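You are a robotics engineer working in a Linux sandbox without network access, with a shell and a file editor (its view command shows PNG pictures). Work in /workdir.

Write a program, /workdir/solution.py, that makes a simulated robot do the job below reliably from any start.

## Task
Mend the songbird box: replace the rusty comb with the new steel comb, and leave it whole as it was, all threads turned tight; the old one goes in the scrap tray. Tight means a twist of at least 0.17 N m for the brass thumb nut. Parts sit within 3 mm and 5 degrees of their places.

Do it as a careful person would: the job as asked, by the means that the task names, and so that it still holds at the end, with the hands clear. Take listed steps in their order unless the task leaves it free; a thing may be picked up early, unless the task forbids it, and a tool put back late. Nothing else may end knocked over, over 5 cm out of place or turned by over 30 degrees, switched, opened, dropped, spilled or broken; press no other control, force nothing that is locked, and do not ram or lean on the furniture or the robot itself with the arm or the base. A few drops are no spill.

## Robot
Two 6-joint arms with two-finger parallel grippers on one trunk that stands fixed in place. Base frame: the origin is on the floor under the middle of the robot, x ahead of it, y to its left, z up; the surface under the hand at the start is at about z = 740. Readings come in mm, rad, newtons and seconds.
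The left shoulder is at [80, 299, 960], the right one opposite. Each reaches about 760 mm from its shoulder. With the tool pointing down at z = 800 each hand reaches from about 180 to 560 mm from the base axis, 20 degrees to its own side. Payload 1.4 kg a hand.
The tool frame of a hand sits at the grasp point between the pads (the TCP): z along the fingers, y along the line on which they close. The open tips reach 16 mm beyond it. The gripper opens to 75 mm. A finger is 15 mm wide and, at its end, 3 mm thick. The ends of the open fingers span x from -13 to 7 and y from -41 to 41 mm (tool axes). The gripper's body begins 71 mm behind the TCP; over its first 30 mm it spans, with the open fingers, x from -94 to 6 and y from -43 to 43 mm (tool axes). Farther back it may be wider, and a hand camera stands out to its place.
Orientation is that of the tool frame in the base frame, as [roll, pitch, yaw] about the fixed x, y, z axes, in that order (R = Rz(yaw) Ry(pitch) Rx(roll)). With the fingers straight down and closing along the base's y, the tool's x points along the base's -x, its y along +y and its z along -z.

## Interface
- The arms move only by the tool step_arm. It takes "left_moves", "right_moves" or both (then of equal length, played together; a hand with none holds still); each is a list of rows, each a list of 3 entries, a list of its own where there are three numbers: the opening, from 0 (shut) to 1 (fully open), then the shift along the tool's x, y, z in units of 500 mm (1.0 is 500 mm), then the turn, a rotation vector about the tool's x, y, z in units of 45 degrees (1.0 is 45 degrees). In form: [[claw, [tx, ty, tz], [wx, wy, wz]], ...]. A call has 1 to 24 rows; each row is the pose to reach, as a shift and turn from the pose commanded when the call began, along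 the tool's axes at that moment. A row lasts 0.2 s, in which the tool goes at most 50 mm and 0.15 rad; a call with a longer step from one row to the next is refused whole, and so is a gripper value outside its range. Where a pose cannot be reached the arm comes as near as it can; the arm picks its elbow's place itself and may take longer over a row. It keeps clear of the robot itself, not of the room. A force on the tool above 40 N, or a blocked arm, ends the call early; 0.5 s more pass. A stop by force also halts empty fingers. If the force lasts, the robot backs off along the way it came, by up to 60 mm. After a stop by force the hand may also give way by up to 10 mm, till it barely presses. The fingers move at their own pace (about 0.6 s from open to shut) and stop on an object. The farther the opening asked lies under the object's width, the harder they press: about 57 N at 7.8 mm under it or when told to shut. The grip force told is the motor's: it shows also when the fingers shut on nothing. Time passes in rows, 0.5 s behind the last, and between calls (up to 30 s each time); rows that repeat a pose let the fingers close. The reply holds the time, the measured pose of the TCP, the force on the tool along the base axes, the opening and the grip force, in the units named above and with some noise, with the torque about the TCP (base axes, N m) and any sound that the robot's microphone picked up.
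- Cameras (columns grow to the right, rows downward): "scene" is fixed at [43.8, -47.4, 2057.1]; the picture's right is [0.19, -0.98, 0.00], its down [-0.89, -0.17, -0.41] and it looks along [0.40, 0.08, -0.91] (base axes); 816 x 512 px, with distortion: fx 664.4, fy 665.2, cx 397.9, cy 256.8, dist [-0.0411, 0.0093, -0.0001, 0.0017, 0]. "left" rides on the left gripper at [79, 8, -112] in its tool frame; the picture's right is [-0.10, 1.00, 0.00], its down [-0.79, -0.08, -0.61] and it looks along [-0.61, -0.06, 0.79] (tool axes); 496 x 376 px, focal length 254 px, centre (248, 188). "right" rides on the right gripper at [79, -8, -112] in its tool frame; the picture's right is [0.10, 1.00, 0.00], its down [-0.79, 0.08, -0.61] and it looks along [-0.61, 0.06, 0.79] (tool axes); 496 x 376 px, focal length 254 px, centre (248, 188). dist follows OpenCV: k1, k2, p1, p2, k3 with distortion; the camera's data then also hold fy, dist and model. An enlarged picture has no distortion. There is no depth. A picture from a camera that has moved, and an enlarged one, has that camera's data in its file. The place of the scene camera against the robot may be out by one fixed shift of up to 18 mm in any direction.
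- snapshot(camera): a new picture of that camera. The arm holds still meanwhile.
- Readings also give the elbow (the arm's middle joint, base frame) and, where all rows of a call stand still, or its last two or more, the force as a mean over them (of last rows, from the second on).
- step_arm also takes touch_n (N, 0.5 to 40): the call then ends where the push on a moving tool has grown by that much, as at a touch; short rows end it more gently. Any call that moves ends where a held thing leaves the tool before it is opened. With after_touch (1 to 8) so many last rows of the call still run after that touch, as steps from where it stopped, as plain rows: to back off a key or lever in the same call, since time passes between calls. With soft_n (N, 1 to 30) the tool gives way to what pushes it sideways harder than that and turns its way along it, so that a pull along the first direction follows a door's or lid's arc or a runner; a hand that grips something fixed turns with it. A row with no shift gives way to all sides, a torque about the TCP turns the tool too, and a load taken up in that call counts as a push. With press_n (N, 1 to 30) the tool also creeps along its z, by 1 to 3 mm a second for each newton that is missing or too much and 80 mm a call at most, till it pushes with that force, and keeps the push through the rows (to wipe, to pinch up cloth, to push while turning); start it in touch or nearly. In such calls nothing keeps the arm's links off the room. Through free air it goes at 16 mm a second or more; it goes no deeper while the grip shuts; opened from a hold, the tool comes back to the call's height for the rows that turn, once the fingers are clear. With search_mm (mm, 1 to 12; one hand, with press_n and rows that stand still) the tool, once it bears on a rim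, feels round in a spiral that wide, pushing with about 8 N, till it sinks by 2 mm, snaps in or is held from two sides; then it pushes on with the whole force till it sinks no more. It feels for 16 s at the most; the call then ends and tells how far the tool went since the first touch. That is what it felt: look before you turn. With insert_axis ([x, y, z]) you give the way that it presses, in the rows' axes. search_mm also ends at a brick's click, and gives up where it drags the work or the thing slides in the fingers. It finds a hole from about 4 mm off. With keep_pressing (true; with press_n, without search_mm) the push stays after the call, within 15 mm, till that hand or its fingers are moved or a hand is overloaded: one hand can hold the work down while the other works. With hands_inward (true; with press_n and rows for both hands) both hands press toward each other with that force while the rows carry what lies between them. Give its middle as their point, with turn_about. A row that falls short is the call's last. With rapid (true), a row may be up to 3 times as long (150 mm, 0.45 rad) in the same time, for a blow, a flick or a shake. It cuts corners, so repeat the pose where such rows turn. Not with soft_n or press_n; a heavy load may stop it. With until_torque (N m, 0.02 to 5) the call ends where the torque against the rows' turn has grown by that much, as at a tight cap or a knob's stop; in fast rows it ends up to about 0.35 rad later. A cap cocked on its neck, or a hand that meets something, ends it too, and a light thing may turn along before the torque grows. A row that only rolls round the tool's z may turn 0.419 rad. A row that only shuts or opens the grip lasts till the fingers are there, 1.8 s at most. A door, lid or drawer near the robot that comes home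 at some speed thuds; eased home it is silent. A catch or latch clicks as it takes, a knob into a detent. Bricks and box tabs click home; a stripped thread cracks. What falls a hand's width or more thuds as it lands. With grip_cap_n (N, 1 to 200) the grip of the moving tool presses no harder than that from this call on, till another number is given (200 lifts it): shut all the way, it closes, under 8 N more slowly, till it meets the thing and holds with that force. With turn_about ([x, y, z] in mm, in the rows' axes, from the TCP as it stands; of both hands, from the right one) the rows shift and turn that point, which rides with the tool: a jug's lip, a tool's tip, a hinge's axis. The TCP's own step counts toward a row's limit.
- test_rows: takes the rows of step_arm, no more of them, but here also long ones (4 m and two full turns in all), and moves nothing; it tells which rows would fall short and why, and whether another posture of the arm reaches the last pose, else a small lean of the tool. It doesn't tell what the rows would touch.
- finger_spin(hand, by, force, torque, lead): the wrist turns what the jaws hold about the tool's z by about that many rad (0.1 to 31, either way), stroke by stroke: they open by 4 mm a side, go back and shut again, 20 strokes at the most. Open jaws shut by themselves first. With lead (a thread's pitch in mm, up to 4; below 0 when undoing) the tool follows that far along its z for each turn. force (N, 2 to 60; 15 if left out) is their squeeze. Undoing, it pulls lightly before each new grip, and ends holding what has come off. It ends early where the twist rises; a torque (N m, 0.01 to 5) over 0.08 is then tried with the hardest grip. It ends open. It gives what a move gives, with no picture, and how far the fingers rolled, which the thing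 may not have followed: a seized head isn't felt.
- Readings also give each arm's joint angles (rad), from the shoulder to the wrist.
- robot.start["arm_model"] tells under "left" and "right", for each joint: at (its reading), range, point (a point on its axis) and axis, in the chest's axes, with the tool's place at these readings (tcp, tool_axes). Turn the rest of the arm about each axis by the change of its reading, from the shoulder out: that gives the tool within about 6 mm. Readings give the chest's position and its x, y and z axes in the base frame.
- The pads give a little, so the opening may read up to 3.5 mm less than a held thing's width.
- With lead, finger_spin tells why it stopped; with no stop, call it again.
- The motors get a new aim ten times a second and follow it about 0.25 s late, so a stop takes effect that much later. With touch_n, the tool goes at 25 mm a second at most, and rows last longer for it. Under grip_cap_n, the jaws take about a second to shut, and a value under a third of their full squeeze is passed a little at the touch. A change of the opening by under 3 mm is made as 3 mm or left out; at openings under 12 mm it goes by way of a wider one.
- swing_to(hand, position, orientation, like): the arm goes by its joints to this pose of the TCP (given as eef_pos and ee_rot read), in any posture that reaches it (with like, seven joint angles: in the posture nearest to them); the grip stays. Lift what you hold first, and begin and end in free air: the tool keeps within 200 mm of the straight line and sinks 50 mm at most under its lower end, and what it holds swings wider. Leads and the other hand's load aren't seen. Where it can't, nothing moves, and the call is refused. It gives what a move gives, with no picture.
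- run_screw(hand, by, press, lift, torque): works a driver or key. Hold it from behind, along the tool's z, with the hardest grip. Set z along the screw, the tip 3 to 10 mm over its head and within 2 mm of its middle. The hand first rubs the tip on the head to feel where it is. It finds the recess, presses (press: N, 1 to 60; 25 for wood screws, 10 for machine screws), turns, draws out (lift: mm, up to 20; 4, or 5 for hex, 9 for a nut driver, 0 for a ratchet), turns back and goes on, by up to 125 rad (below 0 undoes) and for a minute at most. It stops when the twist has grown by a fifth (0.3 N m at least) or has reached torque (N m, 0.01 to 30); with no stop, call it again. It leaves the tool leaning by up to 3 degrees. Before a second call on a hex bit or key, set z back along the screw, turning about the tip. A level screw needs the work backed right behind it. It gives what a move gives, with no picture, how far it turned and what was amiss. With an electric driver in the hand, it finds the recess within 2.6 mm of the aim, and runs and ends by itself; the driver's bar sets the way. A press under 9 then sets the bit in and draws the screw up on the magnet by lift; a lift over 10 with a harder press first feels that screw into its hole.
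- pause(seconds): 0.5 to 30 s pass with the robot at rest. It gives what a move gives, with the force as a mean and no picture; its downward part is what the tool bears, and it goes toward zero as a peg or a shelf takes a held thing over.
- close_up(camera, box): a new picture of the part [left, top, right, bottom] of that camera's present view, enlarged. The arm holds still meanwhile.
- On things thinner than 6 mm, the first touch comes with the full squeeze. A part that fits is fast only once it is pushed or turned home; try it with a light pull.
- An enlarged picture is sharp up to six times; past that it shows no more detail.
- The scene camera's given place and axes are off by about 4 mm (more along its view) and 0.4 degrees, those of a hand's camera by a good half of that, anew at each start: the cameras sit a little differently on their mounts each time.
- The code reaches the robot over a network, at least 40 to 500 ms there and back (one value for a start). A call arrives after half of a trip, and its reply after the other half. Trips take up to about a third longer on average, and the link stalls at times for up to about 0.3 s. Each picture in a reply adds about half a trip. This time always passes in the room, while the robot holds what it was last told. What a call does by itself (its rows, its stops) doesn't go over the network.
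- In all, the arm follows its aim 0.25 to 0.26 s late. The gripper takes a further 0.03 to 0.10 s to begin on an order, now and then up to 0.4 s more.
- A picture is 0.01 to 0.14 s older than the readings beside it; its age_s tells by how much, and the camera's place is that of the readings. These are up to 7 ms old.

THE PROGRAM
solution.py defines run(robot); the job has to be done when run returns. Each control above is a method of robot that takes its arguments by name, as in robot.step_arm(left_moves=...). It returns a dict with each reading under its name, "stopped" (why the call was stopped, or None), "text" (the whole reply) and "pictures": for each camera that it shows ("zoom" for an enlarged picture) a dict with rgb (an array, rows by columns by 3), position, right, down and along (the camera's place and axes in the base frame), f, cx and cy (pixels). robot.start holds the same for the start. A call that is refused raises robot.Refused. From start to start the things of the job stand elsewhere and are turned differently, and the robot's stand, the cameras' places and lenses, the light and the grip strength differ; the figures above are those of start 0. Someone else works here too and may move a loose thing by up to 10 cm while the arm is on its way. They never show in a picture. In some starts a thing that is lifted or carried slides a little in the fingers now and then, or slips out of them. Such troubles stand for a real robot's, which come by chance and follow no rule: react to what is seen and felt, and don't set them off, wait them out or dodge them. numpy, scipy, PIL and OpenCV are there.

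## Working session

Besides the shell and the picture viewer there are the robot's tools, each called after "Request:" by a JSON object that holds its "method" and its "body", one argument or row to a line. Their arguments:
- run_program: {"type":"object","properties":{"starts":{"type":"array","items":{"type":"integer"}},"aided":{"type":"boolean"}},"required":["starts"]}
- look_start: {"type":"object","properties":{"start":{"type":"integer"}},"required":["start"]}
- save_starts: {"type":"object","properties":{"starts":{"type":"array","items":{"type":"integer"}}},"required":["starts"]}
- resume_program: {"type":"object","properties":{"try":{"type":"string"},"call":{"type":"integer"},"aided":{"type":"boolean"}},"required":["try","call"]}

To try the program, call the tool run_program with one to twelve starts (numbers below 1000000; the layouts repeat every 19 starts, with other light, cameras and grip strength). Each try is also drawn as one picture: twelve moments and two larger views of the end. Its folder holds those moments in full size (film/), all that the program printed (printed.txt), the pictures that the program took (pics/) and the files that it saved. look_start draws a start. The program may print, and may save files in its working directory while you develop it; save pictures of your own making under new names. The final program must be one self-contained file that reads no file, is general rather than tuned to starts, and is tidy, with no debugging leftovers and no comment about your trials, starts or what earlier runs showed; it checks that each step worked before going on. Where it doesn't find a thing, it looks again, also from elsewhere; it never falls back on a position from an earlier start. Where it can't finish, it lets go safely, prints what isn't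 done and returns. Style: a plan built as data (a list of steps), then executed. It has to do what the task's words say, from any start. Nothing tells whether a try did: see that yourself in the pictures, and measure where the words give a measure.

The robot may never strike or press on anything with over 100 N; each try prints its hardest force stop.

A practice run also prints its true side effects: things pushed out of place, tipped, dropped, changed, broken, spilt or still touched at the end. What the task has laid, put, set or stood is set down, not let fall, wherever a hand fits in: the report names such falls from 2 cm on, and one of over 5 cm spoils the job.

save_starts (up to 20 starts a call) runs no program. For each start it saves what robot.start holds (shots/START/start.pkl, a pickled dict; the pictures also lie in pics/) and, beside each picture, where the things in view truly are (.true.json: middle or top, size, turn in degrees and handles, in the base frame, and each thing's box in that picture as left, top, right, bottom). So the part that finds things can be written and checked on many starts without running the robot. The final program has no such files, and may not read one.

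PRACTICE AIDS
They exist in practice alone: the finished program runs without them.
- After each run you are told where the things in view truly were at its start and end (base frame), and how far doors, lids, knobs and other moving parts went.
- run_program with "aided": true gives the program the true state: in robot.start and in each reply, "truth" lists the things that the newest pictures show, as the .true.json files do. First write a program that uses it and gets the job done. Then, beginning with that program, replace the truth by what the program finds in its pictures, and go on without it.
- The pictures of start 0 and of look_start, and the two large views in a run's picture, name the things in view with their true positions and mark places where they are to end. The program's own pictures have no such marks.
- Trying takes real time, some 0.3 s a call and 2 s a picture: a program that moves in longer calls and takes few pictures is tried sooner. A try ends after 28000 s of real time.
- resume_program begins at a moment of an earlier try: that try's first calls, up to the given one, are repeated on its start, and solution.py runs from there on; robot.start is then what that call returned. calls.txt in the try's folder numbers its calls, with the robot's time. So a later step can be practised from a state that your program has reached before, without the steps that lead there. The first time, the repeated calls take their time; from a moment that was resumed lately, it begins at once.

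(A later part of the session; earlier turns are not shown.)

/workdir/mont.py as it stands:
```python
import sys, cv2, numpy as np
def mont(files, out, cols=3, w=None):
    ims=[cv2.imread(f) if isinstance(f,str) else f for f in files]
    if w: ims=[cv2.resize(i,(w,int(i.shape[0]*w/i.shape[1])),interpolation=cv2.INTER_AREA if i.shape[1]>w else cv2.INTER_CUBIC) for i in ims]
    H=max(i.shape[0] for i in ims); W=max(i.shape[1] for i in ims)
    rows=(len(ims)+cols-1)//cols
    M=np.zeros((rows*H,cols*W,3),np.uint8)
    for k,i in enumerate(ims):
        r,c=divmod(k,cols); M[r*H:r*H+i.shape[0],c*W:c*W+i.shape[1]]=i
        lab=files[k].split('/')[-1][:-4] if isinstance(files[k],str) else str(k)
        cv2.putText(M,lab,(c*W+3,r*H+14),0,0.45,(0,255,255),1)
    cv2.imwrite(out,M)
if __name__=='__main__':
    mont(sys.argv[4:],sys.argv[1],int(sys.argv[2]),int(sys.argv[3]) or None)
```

Request:
{"method": "run_program", "body": {
  "starts": [126,127,128,129,130,131,132,133,134,135,136,137]
}}

```text
start 126: the program ran to its end; ended at 1663 s after 1005 calls; force stops 0; side effects: none; picture: runs/026_start126/film.png
truly, at the start (base frame, mm): songbird box middle [480.0, 240.0, 800.0], turned -90.0 degrees; steel comb middle [583.0, 485.0, 752.0], turned 157.0 degrees; walnut cover middle [480.0, 240.0, 808.0], turned -90.0 degrees; clear dome middle [480.0, 240.0, 882.0], turned -90.0 degrees; yellow bird middle [480.0, 244.0, 871.0], turned -90.0 degrees; scrap tray top [557.0, 21.0, 744.0], turned -79.0 degrees; scrap tray middle [557.0, 21.0, 751.0], turned -79.0 degrees; spares board middle [527.0, 449.0, 746.0], turned -104.0 degrees
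truly, at the end (base frame, mm): songbird box middle [480.0, 240.0, 800.0], turned -90.0 degrees; walnut cover middle [479.0, 240.0, 808.0], turned -90.0 degrees; clear dome middle [480.0, 239.0, 882.0], turned -90.0 degrees; yellow bird middle [480.0, 244.0, 871.0], turned -88.0 degrees; rusty comb middle [555.0, 22.0, 750.0], turned -120.0 degrees; scrap tray top [557.0, 21.0, 744.0], turned -79.0 degrees; spares board middle [524.0, 449.0, 746.0], turned -103.0 degrees
take the cover off: the cover slipped out of the fingers
done

start 127: the program ran to its end; ended at 1438 s after 647 calls; force stops 0; side effects: none; picture: runs/026_start127/film.png
truly, at the start (base frame, mm): songbird box middle [530.0, 140.0, 800.0], turned -90.0 degrees; steel comb middle [576.0, 364.0, 756.0], turned -18.0 degrees; walnut cover middle [530.0, 140.0, 808.0], turned -90.0 degrees; clear dome middle [530.0, 140.0, 882.0], turned -90.0 degrees; yellow bird middle [530.0, 144.0, 871.0], turned -90.0 degrees; scrap tray top [605.0, -73.0, 744.0], turned -76.0 degrees; scrap tray middle [605.0, -73.0, 751.0], turned -76.0 degrees
truly, at the end (base frame, mm): songbird box middle [530.0, 141.0, 800.0], turned -90.0 degrees; walnut cover middle [529.0, 142.0, 808.0], turned -90.0 degrees; clear dome middle [530.0, 142.0, 882.0], turned -90.0 degrees; yellow bird middle [530.0, 144.0, 871.0], turned -88.0 degrees; rusty comb middle [603.0, -73.0, 750.0], turned -110.0 degrees; scrap tray top [605.0, -73.0, 744.0], turned -76.0 degrees; spares board middle [615.0, 370.0, 746.0], turned -98.0 degrees
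turn the near nut on tight: the near nut is not where it was
done

start 128: the program ran to its end; ended at 1758 s after 1054 calls; force stops 0; side effects: none; picture: runs/026_start128/film.png
truly, at the start (base frame, mm): songbird box middle [530.0, 190.0, 800.0], turned -90.0 degrees; steel comb middle [595.0, 500.0, 752.0], turned -114.0 degrees; walnut cover middle [530.0, 190.0, 808.0], turned -90.0 degrees; clear dome middle [530.0, 190.0, 882.0], turned -90.0 degrees; yellow bird middle [530.0, 194.0, 871.0], turned -90.0 degrees; scrap tray top [607.0, 1.0, 744.0], turned -90.0 degrees; scrap tray middle [607.0, 1.0, 751.0], turned -90.0 degrees
truly, at the end (base frame, mm): songbird box middle [530.0, 190.0, 800.0], turned -90.0 degrees; walnut cover middle [530.0, 191.0, 808.0], turned -89.0 degrees; clear dome middle [379.0, 55.0, 788.0], turned -118.0 degrees; yellow bird middle [530.0, 194.0, 871.0], turned -89.0 degrees; rusty comb middle [609.0, -5.0, 750.0], turned -104.0 degrees; scrap tray top [607.0, 1.0, 744.0], turned -90.0 degrees; spares board middle [614.0, 448.0, 746.0], turned -76.0 degrees
put the dome on: the dome is not where it was
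put the dome on: the dome is nowhere to be seen
put the dome on: the dome is nowhere to be seen
put the dome on: the dome is nowhere to be seen
put the dome on: the dome is nowhere to be seen
put the dome on: the dome is nowhere to be seen
NOT DONE put the dome on

start 129: the program ran to its end; ended at 1480 s after 1044 calls; force stops 0; side effects: none; picture: runs/026_start129/film.png
truly, at the start (base frame, mm): songbird box middle [530.0, 190.0, 800.0], turned -90.0 degrees; steel comb middle [579.0, 433.0, 756.0], turned 45.0 degrees; walnut cover middle [530.0, 190.0, 808.0], turned -90.0 degrees; clear dome middle [530.0, 190.0, 882.0], turned -90.0 degrees; yellow bird middle [530.0, 194.0, 871.0], turned -90.0 degrees; scrap tray top [622.0, 15.0, 744.0], turned -93.0 degrees; scrap tray middle [622.0, 15.0, 751.0], turned -93.0 degrees; spares board middle [609.0, 444.0, 746.0], turned -77.0 degrees
truly, at the end (base frame, mm): songbird box middle [530.0, 190.0, 800.0], turned -90.0 degrees; walnut cover middle [528.0, 190.0, 808.0], turned -90.0 degrees; clear dome middle [529.0, 191.0, 882.0], turned -90.0 degrees; yellow bird middle [530.0, 194.0, 871.0], turned -88.0 degrees; rusty comb middle [621.0, 12.0, 750.0], turned -101.0 degrees; scrap tray top [622.0, 15.0, 744.0], turned -93.0 degrees; spares board middle [609.0, 444.0, 746.0], turned -77.0 degrees
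put the bar on: the bar does not go on
put the bar on: the bar does not go on
put the bar on: the bar does not go on
done

start 130: the program ran to its end; ended at 1038 s after 605 calls; force stops 0; side effects: none; picture: runs/026_start130/film.png
truly, at the start (base frame, mm): songbird box middle [480.0, 190.0, 800.0], turned -90.0 degrees; steel comb middle [531.0, 407.0, 757.0], turned -36.0 degrees; walnut cover middle [480.0, 190.0, 808.0], turned -90.0 degrees; clear dome middle [480.0, 190.0, 882.0], turned -90.0 degrees; yellow bird middle [480.0, 194.0, 871.0], turned -90.0 degrees; scrap tray top [546.0, -18.0, 744.0], turned -80.0 degrees; scrap tray middle [546.0, -18.0, 751.0], turned -80.0 degrees; spares board middle [569.0, 423.0, 746.0], turned -99.0 degrees
truly, at the end (base frame, mm): songbird box middle [480.0, 190.0, 800.0], turned -90.0 degrees; walnut cover middle [478.0, 190.0, 808.0], turned -90.0 degrees; clear dome middle [479.0, 190.0, 882.0], turned -90.0 degrees; yellow bird middle [479.0, 194.0, 871.0], turned -88.0 degrees; rusty comb middle [544.0, -17.0, 750.0], turned -108.0 degrees; scrap tray top [546.0, -18.0, 744.0], turned -80.0 degrees; spares board middle [569.0, 423.0, 746.0], turned -99.0 degrees
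done

start 131: the program ran to its end; ended at 1354 s after 989 calls; force stops 0; side effects: none; picture: runs/026_start131/film.png
truly, at the start (base frame, mm): songbird box middle [530.0, 190.0, 800.0], turned -90.0 degrees; steel comb middle [682.0, 463.0, 749.0], turned 78.0 degrees; walnut cover middle [530.0, 190.0, 808.0], turned -90.0 degrees; clear dome middle [530.0, 190.0, 882.0], turned -90.0 degrees; yellow bird middle [530.0, 194.0, 871.0], turned -90.0 degrees; scrap tray top [608.0, -25.0, 744.0], turned -90.0 degrees; spares board middle [586.0, 442.0, 746.0], turned -55.0 degrees; scrap tray middle [608.0, -25.0, 751.0], turned -90.0 degrees
truly, at the end (base frame, mm): songbird box middle [530.0, 191.0, 800.0], turned -90.0 degrees; walnut cover middle [529.0, 190.0, 808.0], turned -90.0 degrees; clear dome middle [530.0, 189.0, 882.0], turned -115.0 degrees; yellow bird middle [530.0, 194.0, 871.0], turned -88.0 degrees; rusty comb middle [608.0, -25.0, 750.0], turned -120.0 degrees; scrap tray top [608.0, -25.0, 744.0], turned -90.0 degrees; spares board middle [586.0, 442.0, 746.0], turned -55.0 degrees
put the steel comb on: there is no room to put the steel comb down
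put the steel comb on: there is no room to put the steel comb down
put the dome on: the dome slipped out of the fingers
done

start 132: the program ran to its end; ended at 1165 s after 662 calls; force stops 0; side effects: none; picture: runs/026_start132/film.png
truly, at the start (base frame, mm): songbird box middle [530.0, 190.0, 800.0], turned -90.0 degrees; steel comb middle [592.0, 410.0, 758.0], turned 157.0 degrees; walnut cover middle [530.0, 190.0, 808.0], turned -90.0 degrees; clear dome middle [530.0, 190.0, 882.0], turned -90.0 degrees; yellow bird middle [530.0, 194.0, 871.0], turned -90.0 degrees; scrap tray top [615.0, -23.0, 744.0], turned -87.0 degrees; scrap tray middle [615.0, -23.0, 751.0], turned -87.0 degrees
truly, at the end (base frame, mm): songbird box middle [529.0, 191.0, 800.0], turned -90.0 degrees; walnut cover middle [528.0, 192.0, 808.0], turned -90.0 degrees; clear dome middle [529.0, 192.0, 882.0], turned -90.0 degrees; yellow bird middle [529.0, 195.0, 871.0], turned -89.0 degrees; rusty comb middle [619.0, -27.0, 750.0], turned -106.0 degrees; scrap tray top [615.0, -23.0, 744.0], turned -87.0 degrees; spares board middle [625.0, 429.0, 746.0], turned -85.0 degrees
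done

start 133: the program ran to its end; ended at 1316 s after 672 calls; force stops 0; side effects: none; picture: runs/026_start133/film.png
truly, at the start (base frame, mm): songbird box middle [530.0, 190.0, 800.0], turned -90.0 degrees; steel comb middle [621.0, 390.0, 752.0], turned -130.0 degrees; walnut cover middle [530.0, 190.0, 808.0], turned -90.0 degrees; clear dome middle [530.0, 190.0, 882.0], turned -90.0 degrees; yellow bird middle [530.0, 194.0, 871.0], turned -90.0 degrees; scrap tray top [592.0, -16.0, 744.0], turned -95.0 degrees; scrap tray middle [592.0, -16.0, 751.0], turned -95.0 degrees
truly, at the end (base frame, mm): songbird box middle [530.0, 190.0, 800.0], turned -90.0 degrees; walnut cover middle [529.0, 190.0, 808.0], turned -90.0 degrees; clear dome middle [529.0, 191.0, 882.0], turned -90.0 degrees; yellow bird middle [530.0, 194.0, 871.0], turned -89.0 degrees; rusty comb middle [593.0, -19.0, 750.0], turned -121.0 degrees; scrap tray top [592.0, -16.0, 744.0], turned -95.0 degrees; spares board middle [611.0, 437.0, 746.0], turned -94.0 degrees
done

start 134: the program ran to its end; ended at 1586 s after 802 calls; force stops 0; side effects: none; picture: runs/026_start134/film.png
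truly, at the start (base frame, mm): songbird box middle [530.0, 140.0, 800.0], turned -90.0 degrees; steel comb middle [655.0, 306.0, 746.0], turned 74.0 degrees; walnut cover middle [530.0, 140.0, 808.0], turned -90.0 degrees; clear dome middle [530.0, 140.0, 882.0], turned -90.0 degrees; yellow bird middle [530.0, 144.0, 871.0], turned -90.0 degrees; scrap tray top [610.0, -45.0, 744.0], turned -93.0 degrees; scrap tray middle [610.0, -45.0, 751.0], turned -93.0 degrees; spares board middle [573.0, 370.0, 746.0], turned -110.0 degrees
truly, at the end (base frame, mm): songbird box middle [530.0, 140.0, 800.0], turned -90.0 degrees; walnut cover middle [529.0, 141.0, 808.0], turned -90.0 degrees; clear dome middle [530.0, 142.0, 882.0], turned -90.0 degrees; yellow bird middle [530.0, 144.0, 871.0], turned -88.0 degrees; rusty comb middle [611.0, -47.0, 750.0], turned -108.0 degrees; scrap tray top [610.0, -45.0, 744.0], turned -93.0 degrees; spares board middle [568.0, 372.0, 746.0], turned -113.0 degrees
put the dome on: the dome does not go on
done

start 135: the program ran to its end; ended at 1454 s after 775 calls; force stops 0; side effects: none; picture: runs/026_start135/film.png
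truly, at the start (base frame, mm): songbird box middle [530.0, 140.0, 800.0], turned -90.0 degrees; steel comb middle [617.0, 384.0, 754.0], turned -50.0 degrees; walnut cover middle [530.0, 140.0, 808.0], turned -90.0 degrees; clear dome middle [530.0, 140.0, 882.0], turned -90.0 degrees; yellow bird middle [530.0, 144.0, 871.0], turned -90.0 degrees; scrap tray top [602.0, -69.0, 744.0], turned -101.0 degrees; scrap tray middle [602.0, -69.0, 751.0], turned -101.0 degrees
truly, at the end (base frame, mm): songbird box middle [531.0, 141.0, 800.0], turned -90.0 degrees; walnut cover middle [530.0, 140.0, 808.0], turned -90.0 degrees; clear dome middle [530.0, 140.0, 882.0], turned -90.0 degrees; yellow bird middle [531.0, 145.0, 871.0], turned -89.0 degrees; rusty comb middle [604.0, -72.0, 750.0], turned -109.0 degrees; scrap tray top [602.0, -69.0, 744.0], turned -101.0 degrees; spares board middle [584.0, 354.0, 746.0], turned -128.0 degrees
take the far nut off: the far nut slipped out of the fingers
take the bar off: the bar slipped out of the fingers
done

start 136: the program ran to its end; ended at 1316 s after 761 calls; force stops 0; side effects: none; picture: runs/026_start136/film.png
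truly, at the start (base frame, mm): songbird box middle [530.0, 140.0, 800.0], turned -90.0 degrees; steel comb middle [631.0, 363.0, 752.0], turned 15.0 degrees; walnut cover middle [530.0, 140.0, 808.0], turned -90.0 degrees; clear dome middle [530.0, 140.0, 882.0], turned -90.0 degrees; yellow bird middle [530.0, 144.0, 871.0], turned -90.0 degrees; scrap tray top [604.0, -71.0, 744.0], turned -71.0 degrees; scrap tray middle [604.0, -71.0, 751.0], turned -71.0 degrees; spares board middle [571.0, 327.0, 746.0], turned -109.0 degrees
truly, at the end (base frame, mm): songbird box middle [530.0, 140.0, 800.0], turned -90.0 degrees; walnut cover middle [532.0, 140.0, 808.0], turned -90.0 degrees; clear dome middle [533.0, 141.0, 882.0], turned -87.0 degrees; yellow bird middle [530.0, 144.0, 871.0], turned -88.0 degrees; rusty comb middle [607.0, -71.0, 750.0], turned -110.0 degrees; scrap tray top [604.0, -71.0, 744.0], turned -71.0 degrees; spares board middle [571.0, 327.0, 746.0], turned -109.0 degrees
put the dome on: the dome does not go on
done

start 137: the program did not end by itself; ended at 954 s after 739 calls; force stops 0; side effects: none; picture: runs/026_start137/film.png
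truly, at the start (base frame, mm): songbird box middle [480.0, 190.0, 800.0], turned -90.0 degrees; steel comb middle [519.0, 401.0, 752.0], turned 47.0 degrees; walnut cover middle [480.0, 190.0, 808.0], turned -90.0 degrees; clear dome middle [480.0, 190.0, 882.0], turned -90.0 degrees; yellow bird middle [480.0, 194.0, 871.0], turned -90.0 degrees; scrap tray top [565.0, -21.0, 744.0], turned -86.0 degrees; scrap tray middle [565.0, -21.0, 751.0], turned -86.0 degrees; spares board middle [553.0, 435.0, 746.0], turned -61.0 degrees
truly, at the end (base frame, mm): songbird box middle [480.0, 191.0, 800.0], turned -90.0 degrees; steel comb middle [479.0, 235.0, 787.0], turned -90.0 degrees; clamp bar middle [480.0, 247.0, 798.0], turned -90.0 degrees; walnut cover middle [333.0, -60.0, 782.0], turned 159.0 degrees; clear dome middle [310.0, 117.0, 788.0], turned -125.0 degrees; brass thumb nut middle [336.0, 240.0, 747.0], turned -85.0 degrees; brass thumb nut middle [506.0, 247.0, 810.0], turned -6.0 degrees; yellow bird middle [408.0, 359.0, 760.0], turned 10.0 degrees; rusty comb middle [565.0, -25.0, 750.0], turned -107.0 degrees; scrap tray top [565.0, -21.0, 744.0], turned -86.0 degrees; spares board middle [553.0, 436.0, 746.0], turned -61.0 degrees; scrap tray middle [565.0, -21.0, 751.0], turned -86.0 degrees; songbird leaflet middle [762.0, 173.0, 873.0], turned -86.0 degrees
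```

```bash
cd /workdir; python summ.py 026 12 2>&1 | cut -c1-220; tail -5 runs/026_start137/dbg.txt; cat runs/026_start137/printed.txt | tail; tail -3 runs/026_start137/calls.txt
```

```text
026_start126 19 at call 1005 real 4992s cpu 224s:  pop@-1.8 T0.25/0.19/0.1/0.25/0.37 T0.21/0.3/0.24/0.09/0.23/0.36 snap@12.7
  [4] sight dome fit12 pic[57] share=0.44 n=138 d=[ 0.71 -0.39  0.54 -0.08 -0.03  0.02]
  [5] sight box fit15 pic[72, 75] share=0.47 n=1480 d=[-0.05 -0.11  0.47  0.04  0.09 -0.01]
  [5] inspect bird fit16 pic[78] share=0.45 n=234 d=[-0.24 -0.33 -0.32  0.17 -0.01 -0.5 ]
  [6] sight box fit21 pic[99, 102] share=0.45 n=1280 d=[-0.46  1.16 -0.08  0.08  0.21  0.  ]
  [6] #151 4r  t=201 p=[476.7, 239.8, 876.5] w=0.0 stopped in row 4 (left hand): the held thing left the tool; the commanded pose is now the measured one
  [6] !! TROUBLE take the cover off the cover slipped out of the fingers
  [6r152] sight box fit25 pic[122, 125] share=0.46 n=1284 d=[ 0.16  0.46 -0.18  0.04  0.03  0.03]
  [6r152] inspect cover fit26 pic[128] share=0.59 n=620 d=[ 1.77 -0.09 -3.43  0.05 -0.79  3.94]
  [8] sight box fit45 pic[221, 224] share=0.43 n=1388 d=[1.   0.4  0.6  0.28 0.06 0.06]
  [9] sight box fit54 pic[264, 267] share=0.43 n=2211 d=[-0.5  -0.7  -0.2   0.04 -0.19  0.02]
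  [9] sight box fit55 pic[270, 273] share=0.42 n=2093 d=[ 0.29  0.24 -0.36 -0.14 -0.08 -0.02]
  [9] sight box fit56 pic[276, 279] share=0.43 n=1983 d=[-0.02  0.72 -0.06  0.03  0.01 -0.03]
026_start127 19 at call 647 real 4572s cpu 181s: e pop@-2.6 T0.26/0.32/0.4 T0.23/0.31/0.36 snap@11.5
  [8] sight far nut fit49 pic[91] share=0.33 n=255 d=[ 0.15  2.89  1.15 -0.06 -0.02  0.03]
  [9] inspect bar fit53 pic[98] share=0.83 n=141 d=[-3.48  0.64  3.55  0.27  2.03 -0.22]
  [12] inspect bar fit77 pic[126, 127] share=0.72 n=190 d=[ 2.35 -0.4  -2.77 -0.53 -1.16  0.07]
  [13] sight box fit88 pic[138, 139] share=0.46 n=1354 d=[ 0.08  0.   -0.26 -0.18  0.17 -0.01]
  [13] sight box fit90 pic[140, 141] share=0.47 n=1298 d=[ 0.27 -0.01 -0.02 -0.07  0.    0.05]
  [14] sight near nut fit96 pic[152] share=0.05 n=321 d=[ 0.28 -0.11 -0.04 -0.   -0.   -0.  ]
  [14] !! TROUBLE turn the near nut on tight the near nut is not where it was
  [15] inspect cover fit117 pic[185] share=0.69 n=620 d=[-0.18 -0.29 -7.54 -0.14  0.08 -6.9 ]
026_start128 17r969 at call 969 real 4907s cpu 239 pop@-2.6 T0.22/0.1/0.24/0.26/0.34 T0.19/0.11/0.15/0.29/0.41 snap@10.5
  [7] sight near nut fit36 pic[77] share=0.43 n=252 d=[-0.27  1.02  1.96  0.01 -0.02  0.02]
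  [8] sight box fit40 pic[84, 85] share=0.36 n=1365 d=[ 0.4   1.1  -0.72  0.07 -0.46 -0.09]
  [8] sight box fit43 pic[92, 94] share=0.41 n=1802 d=[ 0.83 -0.05  1.96 -0.2  -0.03 -0.18]
  [8] sight box fit44 pic[95, 97] share=0.47 n=1781 d=[ 0.77  0.03  0.8  -0.31 -0.36 -0.17]
  [9] sight box fit50 pic[106, 107] share=0.47 n=2130 d=[-0.02 -0.15  0.09  0.04  0.06 -0.1 ]
  [9] sight box fit51 pic[108, 109] share=0.47 n=2120 d=[-0.15 -0.52 -0.17 -0.01  0.06 -0.09]
  [9] inspect bar fit52 pic[110] share=0.82 n=119 d=[ 3.38  0.14  1.46 -0.22  5.48  0.01]
  [10] sight box fit57 pic[117, 118] share=0.45 n=1679 d=[ 0.01 -0.49  0.9   0.   -0.03 -0.08]
  [12] inspect bar fit81 pic[145] share=0.81 n=138 d=[ 4.49 -0.09 -5.26  0.33 -1.86  0.13]
  [13] sight box fit92 pic[156, 157] share=0.43 n=1361 d=[ 0.58  0.43 -0.49  0.34  0.06  0.02]
  [13] sight box fit94 pic[158, 159] share=0.43 n=1342 d=[-0.57 -0.91 -0.32 -0.04  0.06 -0.05]
  [13] sight box fit95 pic[160, 161] share=0.44 n=1336 d=[0.37 0.04 0.06 0.23 0.11 0.17]
026_start129 19 at call 1044 real 4889s cpu 218s:  pop@-2.1 T0.29/0.32/0.37 T0.24/0.26/0.37 snap@10.6
  [9] inspect bar fit54 pic[200] share=0.82 n=144 d=[-4.87  0.89  5.16  0.78  3.1  -0.07]
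  [9] inspect bar fit55 pic[202] share=0.87 n=112 d=[10.99 -1.64 -6.25 -1.11 -0.42 -0.26]
  [12] !! TROUBLE put the bar on the bar does not go on
  [12r550] !! TROUBLE put the bar on the bar does not go on
  [12r601] !! TROUBLE put the bar on the bar does not go on
  [12r677] inspect bar fit114 pic[322] share=0.82 n=152 d=[-6.58  0.37  2.3  -0.12 -2.92  0.16]
  [12r677] sight box fit124 pic[341, 343] share=0.44 n=1859 d=[-0.28 -0.78 -0.19  0.1   0.09 -0.1 ]
  [13] sight box fit130 pic[354, 356] share=0.43 n=1342 d=[-0.45 -1.4  -0.55  0.09  0.27  0.04]
  [13] sight box fit132 pic[358, 360] share=0.41 n=1296 d=[-0.01  0.5  -0.19  0.12 -0.12 -0.23]
  [13] sight box fit133 pic[363, 365] share=0.46 n=1326 d=[ 0.1   1.07 -1.33  0.03  0.36  0.21]
  [13] sight box fit134 pic[368, 370] share=0.47 n=1329 d=[-0.05  0.57 -1.28  0.06  0.33  0.21]
  [13] sight box fit135 pic[373, 375] share=0.46 n=1347 d=[-0.29  1.24 -1.36  0.07  0.31  0.12]
026_start130 19 at call 605 real 3980s cpu 170s: e pop@-0.8 T0.22/0.25/0.34 T0.26/0.32/0.36 snap@13.5
  [9] inspect bar fit53 pic[98] share=0.84 n=144 d=[-4.93  1.03  5.42  1.21  3.12 -0.11]
  [9] inspect bar fit54 pic[99] share=0.85 n=133 d=[ 5.87 -1.   -5.42 -1.09 -3.9   0.56]
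026_start131 19 at call 989 real 4605s cpu 222s: e pop@-1.4 T0.21/0.3/0.35 T0.19/0.27/0.37 snap@11.3
  [11] !! TROUBLE put the steel comb on there is no room to put the steel comb down
  [11r461] !! TROUBLE put the steel comb on there is no room to put the steel comb down
  [11r462] inspect steel comb fit83 pic[258, 259] share=0.72 n=511 d=[ 0.29  0.06 -4.11  0.44 -1.63  0.03]
  [17] #881 23r  t=1218 p=[353.1, 159.1, 995.4] w=0.0 stopped in row 5 (left hand): the held thing left the tool; the commanded pose is now the measured one
  [17] !! TROUBLE put the dome on the dome slipped out of the fingers
  [17r882] inspect dome fit150 pic[487] share=0.70 n=142 d=[ 0.5  -1.6  -6.72 -1.02 -0.93  0.  ]
026_start132 19 at call 662 real 4127s cpu 178s: e pop@-2.8 T0.24/0.36 T0.28/0.39 snap@13.5
  [6] inspect cover fit23 pic[43] share=0.69 n=635 d=[-0.04 -0.15 -4.94 -0.09 -0.05  0.27]
  [9] inspect bar fit55 pic[112] share=0.80 n=134 d=[ 2.39 -0.27 -4.38  0.26 -2.61 -0.24]
  [12] inspect bar fit83 pic[148] share=0.86 n=135 d=[ 1.77 -0.25 -0.27  0.28 -3.02 -0.23]
  [14] sight box fit113 pic[188, 190] share=0.47 n=1531 d=[-0.16  0.29 -0.89  0.31  0.08  0.02]
026_start133 19 at call 672 real 4400s cpu 191s: e pop@-0.8 T0.25/0.31/0.38 T0.29/0.41 snap@12.6
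  [8] sight box fit41 pic[77, 78] share=0.46 n=1429 d=[ 1.57  0.03 -0.11  0.52 -0.11  0.1 ]
  [12] inspect bar fit82 pic[136] share=0.78 n=136 d=[ 2.35 -0.26 -1.85 -0.56 -2.67  0.15]
  [13] sight box fit93 pic[147, 148] share=0.40 n=1352 d=[ 0.3   0.08 -0.32  0.25  0.08  0.05]
  [13] sight box fit95 pic[149, 150] share=0.39 n=1309 d=[-0.25 -0.93 -0.17 -0.11 -0.02 -0.05]
  [13] sight box fit96 pic[152, 153] share=0.44 n=1350 d=[ 0.34  0.48 -0.13  0.33  0.04  0.28]
  [13] sight box fit97 pic[155, 156] share=0.45 n=1374 d=[ 0.38  0.64 -0.16  0.33 -0.03  0.18]
  [13] sight box fit98 pic[157, 158] share=0.47 n=1364 d=[0.34 0.03 0.12 0.1  0.08 0.13]
  [15] sight box fit122 pic[189, 190] share=0.45 n=55 d=[-0.01  0.5   0.03 -0.01  0.    0.01]
026_start134 19 at call 802 real 4888s cpu 209s: e pop@-1.8 T0.26/0.36 T0.2/0.29/0.35 snap@10.2
  [5] inspect bird fit16 pic[43] share=0.47 n=229 d=[-0.18  0.45 -0.14 -0.2  -0.1   0.2 ]
  [7] sight near nut fit37 pic[96] share=0.47 n=252 d=[-0.26  1.79  4.35  0.15  0.2  -0.05]
  [8] sight box fit41 pic[105, 107] share=0.44 n=1368 d=[ 1.28 -1.54  0.47  0.34 -0.36 -0.2 ]
  [9] sight box fit51 pic[134, 136] share=0.47 n=2107 d=[ 0.67  0.29 -0.29 -0.08 -0.08  0.02]
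  [10] sight box fit58 pic[149, 151] share=0.47 n=1689 d=[ 0.22  0.17 -0.23  0.06  0.05  0.02]
  [12] inspect bar fit82 pic[178] share=0.77 n=132 d=[ 0.39 -0.29 -1.74  0.16 -2.95 -0.29]
  [12] sight box fit87 pic[183, 184] share=0.47 n=2045 d=[ 0.09  0.29 -0.22  0.04 -0.1   0.05]
  [13] sight box fit93 pic[191, 192] share=0.45 n=1335 d=[-0.69 -2.    0.31 -0.22 -0.12 -0.49]
  [13] sight box fit95 pic[194, 195] share=0.41 n=1325 d=[-0.69 -0.65 -0.14 -0.09  0.18  0.  ]
  [13] sight box fit96 pic[197, 199] share=0.45 n=1326 d=[-0.13  0.39  0.67 -0.21  0.19  0.13]
  [13] sight box fit97 pic[201, 203] share=0.42 n=1370 d=[ 1.09  0.67 -0.45  0.2  -0.    0.06]
  [13] sight box fit98 pic[205, 207] share=0.45 n=1313 d=[-0.54  0.55 -1.24 -0.01  0.04  0.02]
026_start135 19 at call 775 real 4534s cpu 190s: e pop@-1.0 T0.27/0.35 T0.19/0.28/0.38 snap@10.7
  [6] inspect cover fit23 pic[51] share=0.72 n=619 d=[ 0.66 -0.   -4.19  0.07 -0.4  -0.9 ]
  [8] #277 3r  t=530 p=[551.0, 196.8, 856.3] w=0.0 stopped in row 3 (left hand): the held thing left the tool; the commanded pose is now the measured one
  [8] !! TROUBLE take the far nut off the far nut slipped out of the fingers
  [9] #335 17r  t=609 p=[527.5, 246.9, 865.8] w=0.0 stopped in row 4 (left hand): the held thing left the tool; the commanded pose is now the measured one
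  [9] !! TROUBLE take the bar off the bar slipped out of the fingers
026_start136 19 at call 761 real 4583s cpu 209s: e pop@-1.4 T0.21/0.27/0.35 T0.28/0.27/0.15/0.15/0.3/0.37 snap@13.0
  [4] sight dome fit12 pic[42] share=0.42 n=143 d=[-1.36 -1.59  1.53 -0.12  0.05  0.01]
  [8] sight box fit44 pic[100, 102] share=0.47 n=1661 d=[-1.35  1.63  0.87 -0.05  0.18 -0.11]
  [9] sight box fit55 pic[126, 127] share=0.46 n=2369 d=[-0.27  0.49  0.04  0.14  0.18 -0.07]
  [9] sight box fit56 pic[129, 130] share=0.45 n=2270 d=[-0.51 -0.48 -0.09  0.05  0.14 -0.13]
  [9] inspect bar fit57 pic[131] share=0.68 n=141 d=[-2.85  0.58  3.15  0.84  2.2  -0.02]
  [11] inspect steel comb fit71 pic[152] share=0.68 n=408 d=[0.52 0.68 0.53 3.54 0.16 0.31]
  [12] inspect bar fit81 pic[163, 164] share=0.75 n=189 d=[ 3.06 -0.32 -2.89 -0.78 -1.87  0.56]
  [13] sight box fit94 pic[178, 179] share=0.44 n=1350 d=[-0.67  1.64  0.21  0.26  0.29  0.23]
  [13] sight box fit95 pic[180, 181] share=0.45 n=1365 d=[-0.93  1.36  0.07  0.2   0.22  0.14]
  [13] sight box fit96 pic[182, 183] share=0.43 n=1383 d=[-0.8   0.34  0.72  0.2   0.08  0.05]
  [13] sight box fit97 pic[184, 185] share=0.45 n=1401 d=[-0.32  1.54 -0.08  0.12  0.16  0.26]
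  [13] sight box fit98 pic[186, 187] share=0.44 n=1417 d=[-0.04  1.24 -0.23  0.16  0.11  0.07]
026_start137 14 at call 727 real 1958s cpu 79s: tu pop@-0.8 T0.24/0.31/0.39
  [13] sight box fit94 pic[383, 386] share=0.45 n=1361 d=[ 0.24 -1.17  0.8  -0.25  0.01  0.24]
  [13] sight box fit96 pic[389, 392] share=0.44 n=1376 d=[ 0.4  -0.38 -0.04 -0.04 -0.    0.09]
  [13] sight box fit97 pic[395, 398] share=0.44 n=1316 d=[-0.21  1.82 -0.95  0.31  0.25  0.3 ]
  [13] sight box fit98 pic[401, 404] share=0.46 n=1328 d=[ 0.25  0.88  0.7  -0.1   0.19  0.03]
  [13] sight box fit99 pic[407, 410] share=0.44 n=1347 d=[ 0.39  0.21 -0.15  0.37  0.02  0.28]
  sight near nut fit102 pic[425] share=0.83 n=323 d=[-0.42  0.25  1.05  0.04  0.01  0.  ]
#732 5r  t=950 p=[332.8, 240.7, 774.3] F=[-0.1, -0.5, 1.2] Tz=0.02 w=37.2 
    grain 0.027 of 3
  sight near nut fit103 pic[428] share=0.80 n=359 d=[-0.12 -0.08  0.1  -0.02  0.02  0.  ]
#736 5r  t=953 p=[332.8, 241.0, 758.3] F=[0.1, 0.4, 1.0] Tz=-0.01 w=37.2 
737 953.6 s close_up
738 954.0 s close_up
739 954.3 s close_up
```

```bash
cd /workdir && ls -la runs/026_start137 | head -40; cat runs/026_start137/printed.txt; free -m; cat /sys/fs/cgroup/memory.max /sys/fs/cgroup/memory.events /sys/fs/cgroup/memory.peak 2>/dev/null; df -h /workdir | tail -1; du -sh runs; ls -la runs/026_start126/*.pkl | tail -3
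```

```text
total 2196
drwxr-xr-x  4 agent agent    4096 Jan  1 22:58 .
drwxr-xr-x 73 agent agent    4096 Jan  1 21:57 ..
-rw-r--r--  1 agent agent       1 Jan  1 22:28 .t
-rw-r--r--  1 agent agent   15323 Jan  1  1970 calls.txt
-rw-r--r--  1 agent agent   14533 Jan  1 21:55 ck_0.pkl
-rw-r--r--  1 agent agent   14754 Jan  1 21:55 ck_1.pkl
-rw-r--r--  1 agent agent   70451 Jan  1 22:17 ck_10.pkl
-rw-r--r--  1 agent agent   79444 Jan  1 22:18 ck_11.pkl
-rw-r--r--  1 agent agent   79608 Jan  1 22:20 ck_12.pkl
-rw-r--r--  1 agent agent   79762 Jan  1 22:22 ck_13.pkl
-rw-r--r--  1 agent agent   79925 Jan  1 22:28 ck_14.pkl
-rw-r--r--  1 agent agent   18822 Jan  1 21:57 ck_2.pkl
-rw-r--r--  1 agent agent   23303 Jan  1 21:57 ck_3.pkl
-rw-r--r--  1 agent agent   28425 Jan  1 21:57 ck_4.pkl
-rw-r--r--  1 agent agent   34125 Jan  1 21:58 ck_5.pkl
-rw-r--r--  1 agent agent   40246 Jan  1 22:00 ck_6.pkl
-rw-r--r--  1 agent agent   46923 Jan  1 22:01 ck_7.pkl
-rw-r--r--  1 agent agent   54194 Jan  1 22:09 ck_8.pkl
-rw-r--r--  1 agent agent   62033 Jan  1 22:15 ck_9.pkl
-rw-r--r--  1 agent agent   43124 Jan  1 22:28 dbg.txt
drwxr-xr-x  2 agent agent    4096 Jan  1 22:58 film
-rw-r--r--  1 agent agent 1274901 Jan  1  1970 film.png
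drwxr-xr-x  2 agent agent   36864 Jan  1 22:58 pics
-rw-r--r--  1 agent agent       0 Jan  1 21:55 printed.txt
-rw-r--r--  1 agent agent   87467 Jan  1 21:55 solution.py
               total        used        free      shared  buff/cache   available
Mem:            3984         330        3711          13         132        3654
Swap:              0           0           0
/dev/vda        252G   11G   71G  13% /
8.9G	runs
-rw-r--r-- 1 agent agent     62032 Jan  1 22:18 runs/026_start126/ck_9.pkl
-rw-r--r-- 1 agent agent    864939 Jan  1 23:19 runs/026_start126/fits.pkl
-rw-r--r-- 1 agent agent 312903561 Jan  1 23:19 runs/026_start126/log.pkl
```

```bash
cd /workdir && sed -n '/== step 17 /,$p' runs/026_start128/dbg.txt | cut -c1-200 | head -120
```

```text
== step 17 at call 642 real 4288s cpu 191s: put the dome on
#643 24r  t=1233 p=[359.1, 147.9, 886.0] F=[-0.7, 1.2, 3.7] Tz=-0.08 w=28.5 
#644 1r  t=1234 p=[359.3, 147.9, 886.0] F=[0.2, 0.7, 0.8] Tz=-0.01 w=28.5 
  sight dome fit131 pic[211] share=0.23 n=102 d=[ 0.47  1.23  0.18  0.04 -0.01  0.01]
!! TROUBLE put the dome on the dome is not where it was
== step 17r645 at call 645 real 4298s cpu 192s: recover
#646 2r  t=1236 p=[359.2, 147.5, 886.2] F=[-0.8, 1.3, 0.2] Tz=-0.03 w=28.5 
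#647 3r  t=1238 p=[359.9, 147.3, 887.1] F=[-1.8, 1.0, -0.4] Tz=-0.01 w=39.7 
#648 9r  t=1241 p=[360.7, 145.7, 944.7] F=[0.3, 0.3, -1.3] Tz=-0.01 w=39.7 
#649 6r  t=1243 p=[294.9, 195.7, 973.4] F=[0.7, -0.1, -0.7] Tz=0.03 w=0.0 
    guess True (386,61,740,0|0) -> (385,63,741,-0|0) 0.56 204
    guess True (595,433,740,0|0) -> (597,434,740,0|0) 0.18 61
    guess False (595,433,740,0|0) -> (595,437,742,0|9) 0.26 65
    guess True (387,61,740,0|0) -> (385,63,741,-0|0) 0.55 180
    guess True (567,327,740,0|0) -> (572,327,740,-0|0) 0.13 187
    guess False (567,327,740,0|0) -> (569,332,743,0|11) 0.09 185
    guess True (382,62,740,0|0) -> (385,63,741,0|0) 0.55 187
    guess True (348,129,740,0|0) -> (354,122,740,-0|0) 0.16 190
    guess False (348,129,740,0|0) -> (349,121,742,-0|4) 0.08 192
#657 9r  t=1251 p=[315.9, 82.2, 913.2] F=[-0.4, 0.4, 0.3] Tz=0.0 w=0.0 
    guess True (391,59,740,0|0) -> (387,60,740,-0|0) 0.39 201
    guess False (391,59,740,0|0) -> (392,57,741,-0|4) 0.36 201
#659 12r  t=1255 p=[281.4, 251.5, 965.9] F=[1.7, -1.1, 1.1] Tz=0.02 w=0.0 
    guess True (386,63,740,0|0) -> (385,63,741,-0|0) 0.47 196
    guess True (599,435,740,0|0) -> (594,437,740,0|0) 0.14 182
    guess False (599,435,740,0|0) -> (607,434,739,-0|35) 0.00 180
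    guess True (353,179,740,0|0) -> (357,179,740,0|0) 0.17 203
    guess False (353,179,740,0|0) -> (359,183,740,0|4) 0.13 203
    guess True (386,60,740,0|0) -> (385,62,741,-0|0) 0.48 216
    guess True (562,328,740,0|0) -> (567,329,740,0|0) 0.17 198
    guess False (562,328,740,0|0) -> (563,329,742,0|2) 0.13 199
    guess True (385,63,740,0|0) -> (388,58,741,-0|0) 0.34 212
    guess False (385,63,740,0|0) -> (386,61,749,-0|6) 0.31 216
#667 12r  t=1264 p=[315.3, 83.4, 909.0] F=[-1.7, 0.9, 0.0] Tz=-0.02 w=0.0 
    guess True (390,58,740,0|0) -> (387,60,740,-0|0) 0.42 189
    guess False (390,58,740,0|0) -> (391,57,740,-0|3) 0.36 187
#669 9r  t=1268 p=[309.2, 75.0, 963.0] F=[-3.1, 3.1, -2.1] Tz=0.01 w=0.0 
    guess True (386,63,740,0|0) -> (390,59,740,-0|0) 0.29 194
    guess False (386,63,740,0|0) -> (388,59,742,-0|2) 0.43 199
    guess True (599,20,740,0|0) -> (599,22,740,0|0) 0.20 193
    guess False (599,20,740,0|0) -> (600,22,737,0|21) 0.20 195
    guess True (228,-287,740,0|0) -> (228,-277,740,-0|0) 0.11 153
    guess False (228,-287,740,0|0) -> (223,-289,752,-0|12) 0.11 153
    guess True (214,-50,740,0|0) -> (212,-55,740,-0|0) 0.09 168
    guess False (214,-50,740,0|0) -> (214,-50,741,-0|3) 0.03 170
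    guess True (497,56,740,0|0) -> (515,72,740,0|0) 0.20 186
    guess False (497,56,740,0|0) -> (496,60,736,0|7) 0.12 190
    guess True (190,-72,740,0|0) -> (139,-74,740,-0|0) 0.08 47
    guess False (190,-72,740,0|0) -> (190,-75,744,-0|13) 0.02 166
#677 9r  t=1277 p=[317.8, 78.5, 909.9] F=[0.5, -0.9, -0.5] Tz=-0.03 w=0.0 
    guess True (389,60,740,0|0) -> (388,61,740,0|0) 0.38 187
    guess False (389,60,740,0|0) -> (392,59,741,0|3) 0.37 182
#679 14r  t=1282 p=[336.4, 268.5, 1000.3] F=[1.0, -1.1, 0.3] Tz=0.04 w=0.0 
    guess True (389,59,740,0|0) -> (387,61,740,-0|0) 0.33 168
    guess False (389,59,740,0|0) -> (391,53,742,-0|7) 0.31 166
    guess True (599,435,740,0|0) -> (600,437,740,0|0) 0.17 186
    guess False (599,435,740,0|0) -> (607,436,741,-0|31) 0.01 187
    guess True (729,453,740,0|0) -> (730,454,741,-0|0) 0.11 190
    guess False (729,453,740,0|0) -> (730,454,741,0|6) 0.12 188
    guess True (613,361,740,0|0) -> (598,358,739,-0|0) 0.18 206
    guess False (613,361,740,0|0) -> (611,362,738,0|14) 0.12 204
    guess True (389,60,740,0|0) -> (387,61,741,-0|0) 0.33 180
    guess False (389,60,740,0|0) -> (393,55,738,0|3) 0.31 180
    guess True (510,51,740,0|0) -> (509,52,740,-0|0) 0.24 194
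    guess False (510,51,740,0|0) -> (511,51,739,0|2) 0.15 196
#687 10r  t=1290 p=[427.0, 260.3, 902.8] F=[-2.9, 0.0, -0.7] Tz=-0.01 w=0.0 
    guess True (604,433,740,0|0) -> (605,434,740,0|0) 0.12 176
    guess False (604,433,740,0|0) -> (602,438,739,0|7) 0.10 177
    guess True (554,315,740,0|0) -> (561,329,740,0|0) 0.18 153
    guess False (554,315,740,0|0) -> (555,314,742,-0|3) 0.16 157
    guess True (549,107,740,0|0) -> (550,108,740,0|0) 0.27 163
    guess False (549,107,740,0|0) -> (550,108,740,0|1) 0.20 163
    guess True (696,483,740,0|0) -> (693,485,740,0|0) 0.11 188
    guess False (696,483,740,0|0) -> (698,481,735,-0|28) 0.12 162
    guess True (743,376,740,0|0) -> (763,386,740,0|0) 0.12 191
    guess False (743,376,740,0|0) -> (743,380,741,0|25) 0.22 173
    guess True (510,43,740,0|0) -> (494,56,739,-0|0) 0.23 150
    guess False (510,43,740,0|0) -> (506,44,732,-0|14) 0.21 150
#695 11r  t=1299 p=[415.6, 90.4, 942.6] F=[-2.5, 1.4, -1.4] Tz=0.0 w=0.0 
    guess True (510,60,740,0|0) -> (509,60,740,0|0) 0.17 190
    guess False (510,60,740,0|0) -> (509,58,739,-0|14) 0.16 191
    guess True (511,60,740,0|0) -> (509,62,740,-0|0) 0.19 163
    guess False (511,60,740,0|0) -> (509,58,737,-0|14) 0.16 162
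    guess True (511,62,740,0|0) -> (516,60,740,0|0) 0.19 202
    guess False (511,62,740,0|0) -> (510,59,739,-0|14) 0.17 204
    guess True (515,-217,740,0|0) -> (529,-207,740,0|0) 0.07 191
    guess False (515,-217,740,0|0) -> (511,-218,738,-0|4) 0.01 189
    guess True (381,-212,740,0|0) -> (363,-210,740,-0|0) 0.05 128
    guess False (381,-212,740,0|0) -> (382,-212,739,0|3) -0.01 153
    guess True (649,89,740,0|0) -> (631,92,740,-0|0) 0.20 186
    guess False (649,89,740,0|0) -> (650,91,741,0|2) 0.13 224
#703 20r  t=1310 p=[279.6, 405.2, 963.1] F=[1.4, 0.7, 0.8] Tz=-0.05 w=0.0 
    guess True (358,399,740,0|0) -> (361,399,740,-0|0) 0.18 201
    guess False (358,399,740,0|0) -> (358,397,741,-0|5) 0.12 202
    guess True (355,395,740,0|0) -> (352,385,740,-0|0) 0.21 170
    guess False (355,395,740,0|0) -> (356,398,739,0|21) 0.09 105
    guess True (599,437,740,0|0) -> (599,435,740,-0|0) 0.20 77
    guess False (599,437,740,0|0) -> (599,437,740,-0|14) 0.30 82
    guess True (360,739,740,0|0) -> (355,775,741,0|0) 0.17 140
    guess False (360,739,740,0|0) -> (356,743,750,0|13) 0.04 145
    guess True (559,330,740,0|0) -> (577,332,741,0|0) 0.14 197
    guess False (559,330,740,0|0) -> (559,331,741,0|8) 0.07 205
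    guess True (358,739,740,0|0) -> (355,775,741,0|0) 0.14 140
    guess False (358,739,740,0|0) -> (354,744,751,0|11) 0.06 157
#711 8r  t=1317 p=[420.9, 405.9, 930.1] F=[-3.3, -0.5, -1.4] Tz=-0.01 w=0.0 
    guess True (600,460,740,0|0) -> (598,460,740,0|0) 0.18 125
    guess False (600,460,740,0|0) -> (599,461,739,0|9) 0.24 124
    guess True (564,338,740,0|0) -> (579,335,740,-0|0) 0.14 165
    guess False (564,338,740,0|0) -> (565,334,743,-0|10) 0.09 169
    guess True (730,182,740,0|0) -> (780,185,743,0|0) 0.13 170
    guess False (730,182,740,0|0) -> (731,180,742,-0|9) 0.13 179
    guess True (572,330,740,0|0) -> (588,332,740,0|0) 0.15 205
    guess False (572,330,740,0|0) -> (573,331,741,-0|8) 0.05 212
    guess True (605,539,740,0|0) -> (607,541,740,0|0) 0.07 206
    guess False (605,539,740,0|0) -> (603,541,738,0|9) 0.09 209
    guess True (475,673,740,0|0) -> (479,675,740,-0|0) 0.13 145
    guess False (475,673,740,0|0) -> (473,674,738,0|6) 0.03 131
#719 11r  t=1327 p=[313.3, 525.7, 955.4] F=[-1.7, -2.0, -1.5] Tz=-0.01 w=0.0 
    guess True (306,838,740,0|0) -> (306,837,740,-0|0) 0.23 174
    guess False (306,838,740,0|0) -> (306,838,741,-0|4) 0.23 174
```

```bash
cd /workdir && (dmesg 2>/dev/null | grep -i -E "kill|oom" | tail -5); cat fits.py lastpics.py; ls runs/026_start128/pics | head -8; ls runs/026_start128/pics | wc -l; cat runs/026_start128/pics/$(ls runs/026_start128/pics | grep json | sed -n 20p)
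```

```text
"fits.py RUN '[fit numbers]' cols width : overlays of logged fits (green = result, red = guess)"
import sys
from dv import *
exec(open('src/z_dev.py').read())
def load(run):
    st,S=shots(run); return S,thaw(pickle.load(open(f'runs/{run}/fits.pkl','rb')))
def views_of(S,f): return [View(S[i][0],M,gripper_bodies(f['width'])) for i,M in f['views']]
if __name__=='__main__':
    S,F=load(sys.argv[1]); ims=[]
    for k in eval(sys.argv[2]):
        f=F[k]
        for v in views_of(S,f)[-1 if len(sys.argv)>5 else 0:]:
            im=overlay(v,[(f['shape'],f['T'])],k=3,others=f['others'],gap=4); cv2.putText(im,f"fit {k} {f['what']}",(90,40),0,1.2,(255,255,255),2); ims.append(im)
    mont(ims,'v/a.png',int(sys.argv[3]),int(sys.argv[4]))
import sys
from dv import *
run=sys.argv[1]; sel=eval(sys.argv[2]); cols=int(sys.argv[3]) if len(sys.argv)>3 else 4
st,S=shots(run)
idx=list(range(len(S)))
idx=idx[sel] if isinstance(sel,slice) else [idx[i] for i in sel]
ims=[]
for i in idx:
    im=bright(S[i][0]['rgb'][:,:,::-1]).copy(); cv2.putText(im,f'pic {i}',(40,14),0,0.5,(255,255,255),1); ims.append(im)
mont(ims,'v/a.png',cols,int(sys.argv[4]) if len(sys.argv)>4 else None); print(len(S))
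000_left.json
000_left.png
000_right.json
000_right.png
000_scene.json
000_scene.png
005_left.json
005_left.png
1090
{"position": [307.1, 385.3, 1001.5], "right": [-0.1837, 0.983, -0.0026], "down": [0.486, 0.0931, 0.869], "along": [0.8545, 0.1584, -0.4949], "f": 954.1, "cx": 272.4, "cy": 372.2, "age_s": 0.034}
```

```bash
cd /workdir && cat dv.py; ls runs/026_start128/pics | sed -n 7,30p | tr '\n' ' '; python lastpics.py 026_start128 "[211,212,213,219]" 2 900
```

```text
"dev helpers on top of src/"
import glob,pickle,json,time
for _f in sorted(glob.glob('/workdir/src/[a-y]_*.py')): exec(compile(open(_f).read(),_f,'exec'))
from mont import mont
np.set_printoptions(precision=2,suppress=True,linewidth=170)
def bright(im,g=0.55): return (255*(im/255.)**g).astype(np.uint8)
def campose(p): return pose(p['position'],Rotation.from_matrix(np.array([p['right'],p['down'],p['along']]).T).as_matrix())
def readpose(r,side='left'): return pose(r[side+'_eef_pos'],Rotation.from_euler('xyz',r[side+'_ee_rot']).as_matrix())
def overlay(view,items,k=2,others=(),im=None,gap=3):
    if im is None:
        im=bright(view.rgb[:,:,::-1]); im=np.where(view.free[...,None]>0,im,im*0.7+[40,0,0]).astype(np.uint8)
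        im=cv2.resize(im,None,fx=k,fy=k,interpolation=cv2.INTER_CUBIC)
    cols=[(0,255,0),(0,0,255),(255,255,0),(255,0,255),(0,255,255),(255,128,0)]
    for i,(shape,T) in enumerate(items):
        m=Marks(view,shape,T,list(others),gap)
        for u in view.pixels(apply(T,m.points)):
            u=np.round((u+0.5)*k-0.5).astype(int)
            if 0<=u[1]<im.shape[0] and 0<=u[0]<im.shape[1]: im[u[1],u[0]]=cols[i%6]
            if k>1: cv2.circle(im,tuple(u),1,cols[i%6],-1) if k>2 else None
    return im
def shots(run):
    L=pickle.load(open(f'/workdir/runs/{run}/log.pkl','rb')); S=[]
    for l in L:
        if 'left_eef_pos' in l[2]: last=l[2]
        if l[0] in('snap','zoom'): S.append((list(l[2]['pics'].values())[0],last,l))
    return L[0][2],S
def fingers(w):
    out=[]
    for s in(-1,1):
        P=np.array([[7,0,16],[7,2,16],[-9,0,16],[7,4,-5],[-25,0,-5],[-50,0,-35],[-94,0,-66],[7,0,-66],[7,25,-66],[7,24,-55],[-94,25,-66]],float)
        P[:,1]=s*(P[:,1]+w/2); out.append(P)
    out.append(np.array([[8,w/2-34,-64],[8,w/2+27,-64],[8,w/2+27,-85],[8,w/2-34,-85],[-30,w/2-34,-64],[-30,w/2+27,-64]],float))
    out.append(np.array([[8,-46,-72],[8,46,-72],[8,46,-120],[8,-46,-120]],float))
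    return out
def paramfit(data,make,par,free,rounds=(4,3,2,2),pose_sigma=(5,3),show=True,par_sigma=3):
    """data: list of (view,key,arg,others); poses dict key->T given as par['_T']; make(par,arg)->shape"""
    from scipy.spatial import cKDTree
    Ts=par['_T']; keys=list(Ts); T0=dict(Ts); p0=np.array([par[k] for k in free],float)
    def dense(view,shape,T,step):
        eye=apply(inv(T),view.mount[:3,3])
        return [e[0] for part in shape for e in part.edges(eye,step)]
    for reach in rounds:
        Js=[];offs=[];ws=[]
        for view,key,arg,others in data:
            T=Ts[key]; shape=make(par,arg); m=Marks(view,shape,T,others,3)
            if len(m.points)<3: continue
            off,w,rates=m.measure(T,reach)
            J=np.zeros((len(off),len(free)+6*len(keys))); i=len(free)+6*keys.index(key); J[:,i:i+6]=rates
            px=view.pixels(apply(T,m.points))
            def dist(shape):
                E=dense(view,shape,T,0.1); out=np.zeros(len(px))
                for e in np.unique(m.edge_of):
                    if e>=len(E): continue
                    sel=m.edge_of==e; u=view.pixels(apply(T,E[e])); nn=cKDTree(u).query(px[sel])[1]
                    out[sel]=((u[nn]-px[sel])*m.normal[sel]).sum(1)
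                return out
            d0=dist(shape)
            for j,k in enumerate(free):
                J[:,j]=np.clip((dist(make({**par,k:par[k]+0.1},arg))-d0)/0.1,-40,40)
            Js.append(J);offs.append(off);ws.append(w)
        J=np.vstack(Js);off=np.concatenate(offs);w0=np.concatenate(ws)
        P=np.r_[np.full(len(free),1/par_sigma**2),np.tile(np.diag(np.linalg.inv(spread(*pose_sigma))),len(keys))]
        away=np.r_[[par[k] for k in free]-p0,np.concatenate([as_nudge(inv(T0[k])@Ts[k]) for k in keys])]
        x=np.zeros(J.shape[1])
        for _ in range(8):
            miss=off-J@x; w=0.3*w0/(1+(miss/(0.35*reach))**2)**2
            I=J.T@(J*w[:,None])+np.diag(P); x=np.linalg.solve(I,J.T@(w*off)-P*away)
        for j,k in enumerate(free): par[k]+=x[j]
        for i,k in enumerate(keys): Ts[k]=Ts[k]@nudge(x[len(free)+6*i:len(free)+6*i+6])
    sd=np.sqrt(np.diag(np.linalg.inv(I)))
    if show: print('share',round((w0*np.exp(-(miss/0.8)**2)).mean(),2),' '.join(f'{k}={par[k]:.2f}({sd[j]:.2f})' for j,k in enumerate(free)))
    return par
VERBOSE=[False]
def log(*a):
    if VERBOSE[0]: print(*a)
def txt(T): return f'({T[0,3]:.0f},{T[1,3]:.0f},{T[2,3]:.0f},{heading(T):.0f}|{lean(T):.0f})'
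005_left.json 005_left.png 006_zoom.json 006_zoom.png 010_left.json 010_left.png 011_zoom.json 011_zoom.png 012_zoom.json 012_zoom.png 013_zoom.json 013_zoom.png 014_zoom.json 014_zoom.png 016_zoom.json 016_zoom.png 017_zoom.json 017_zoom.png 020_zoom.json 020_zoom.png 023_left.json 023_left.png 026_left.json 026_left.png 542
```

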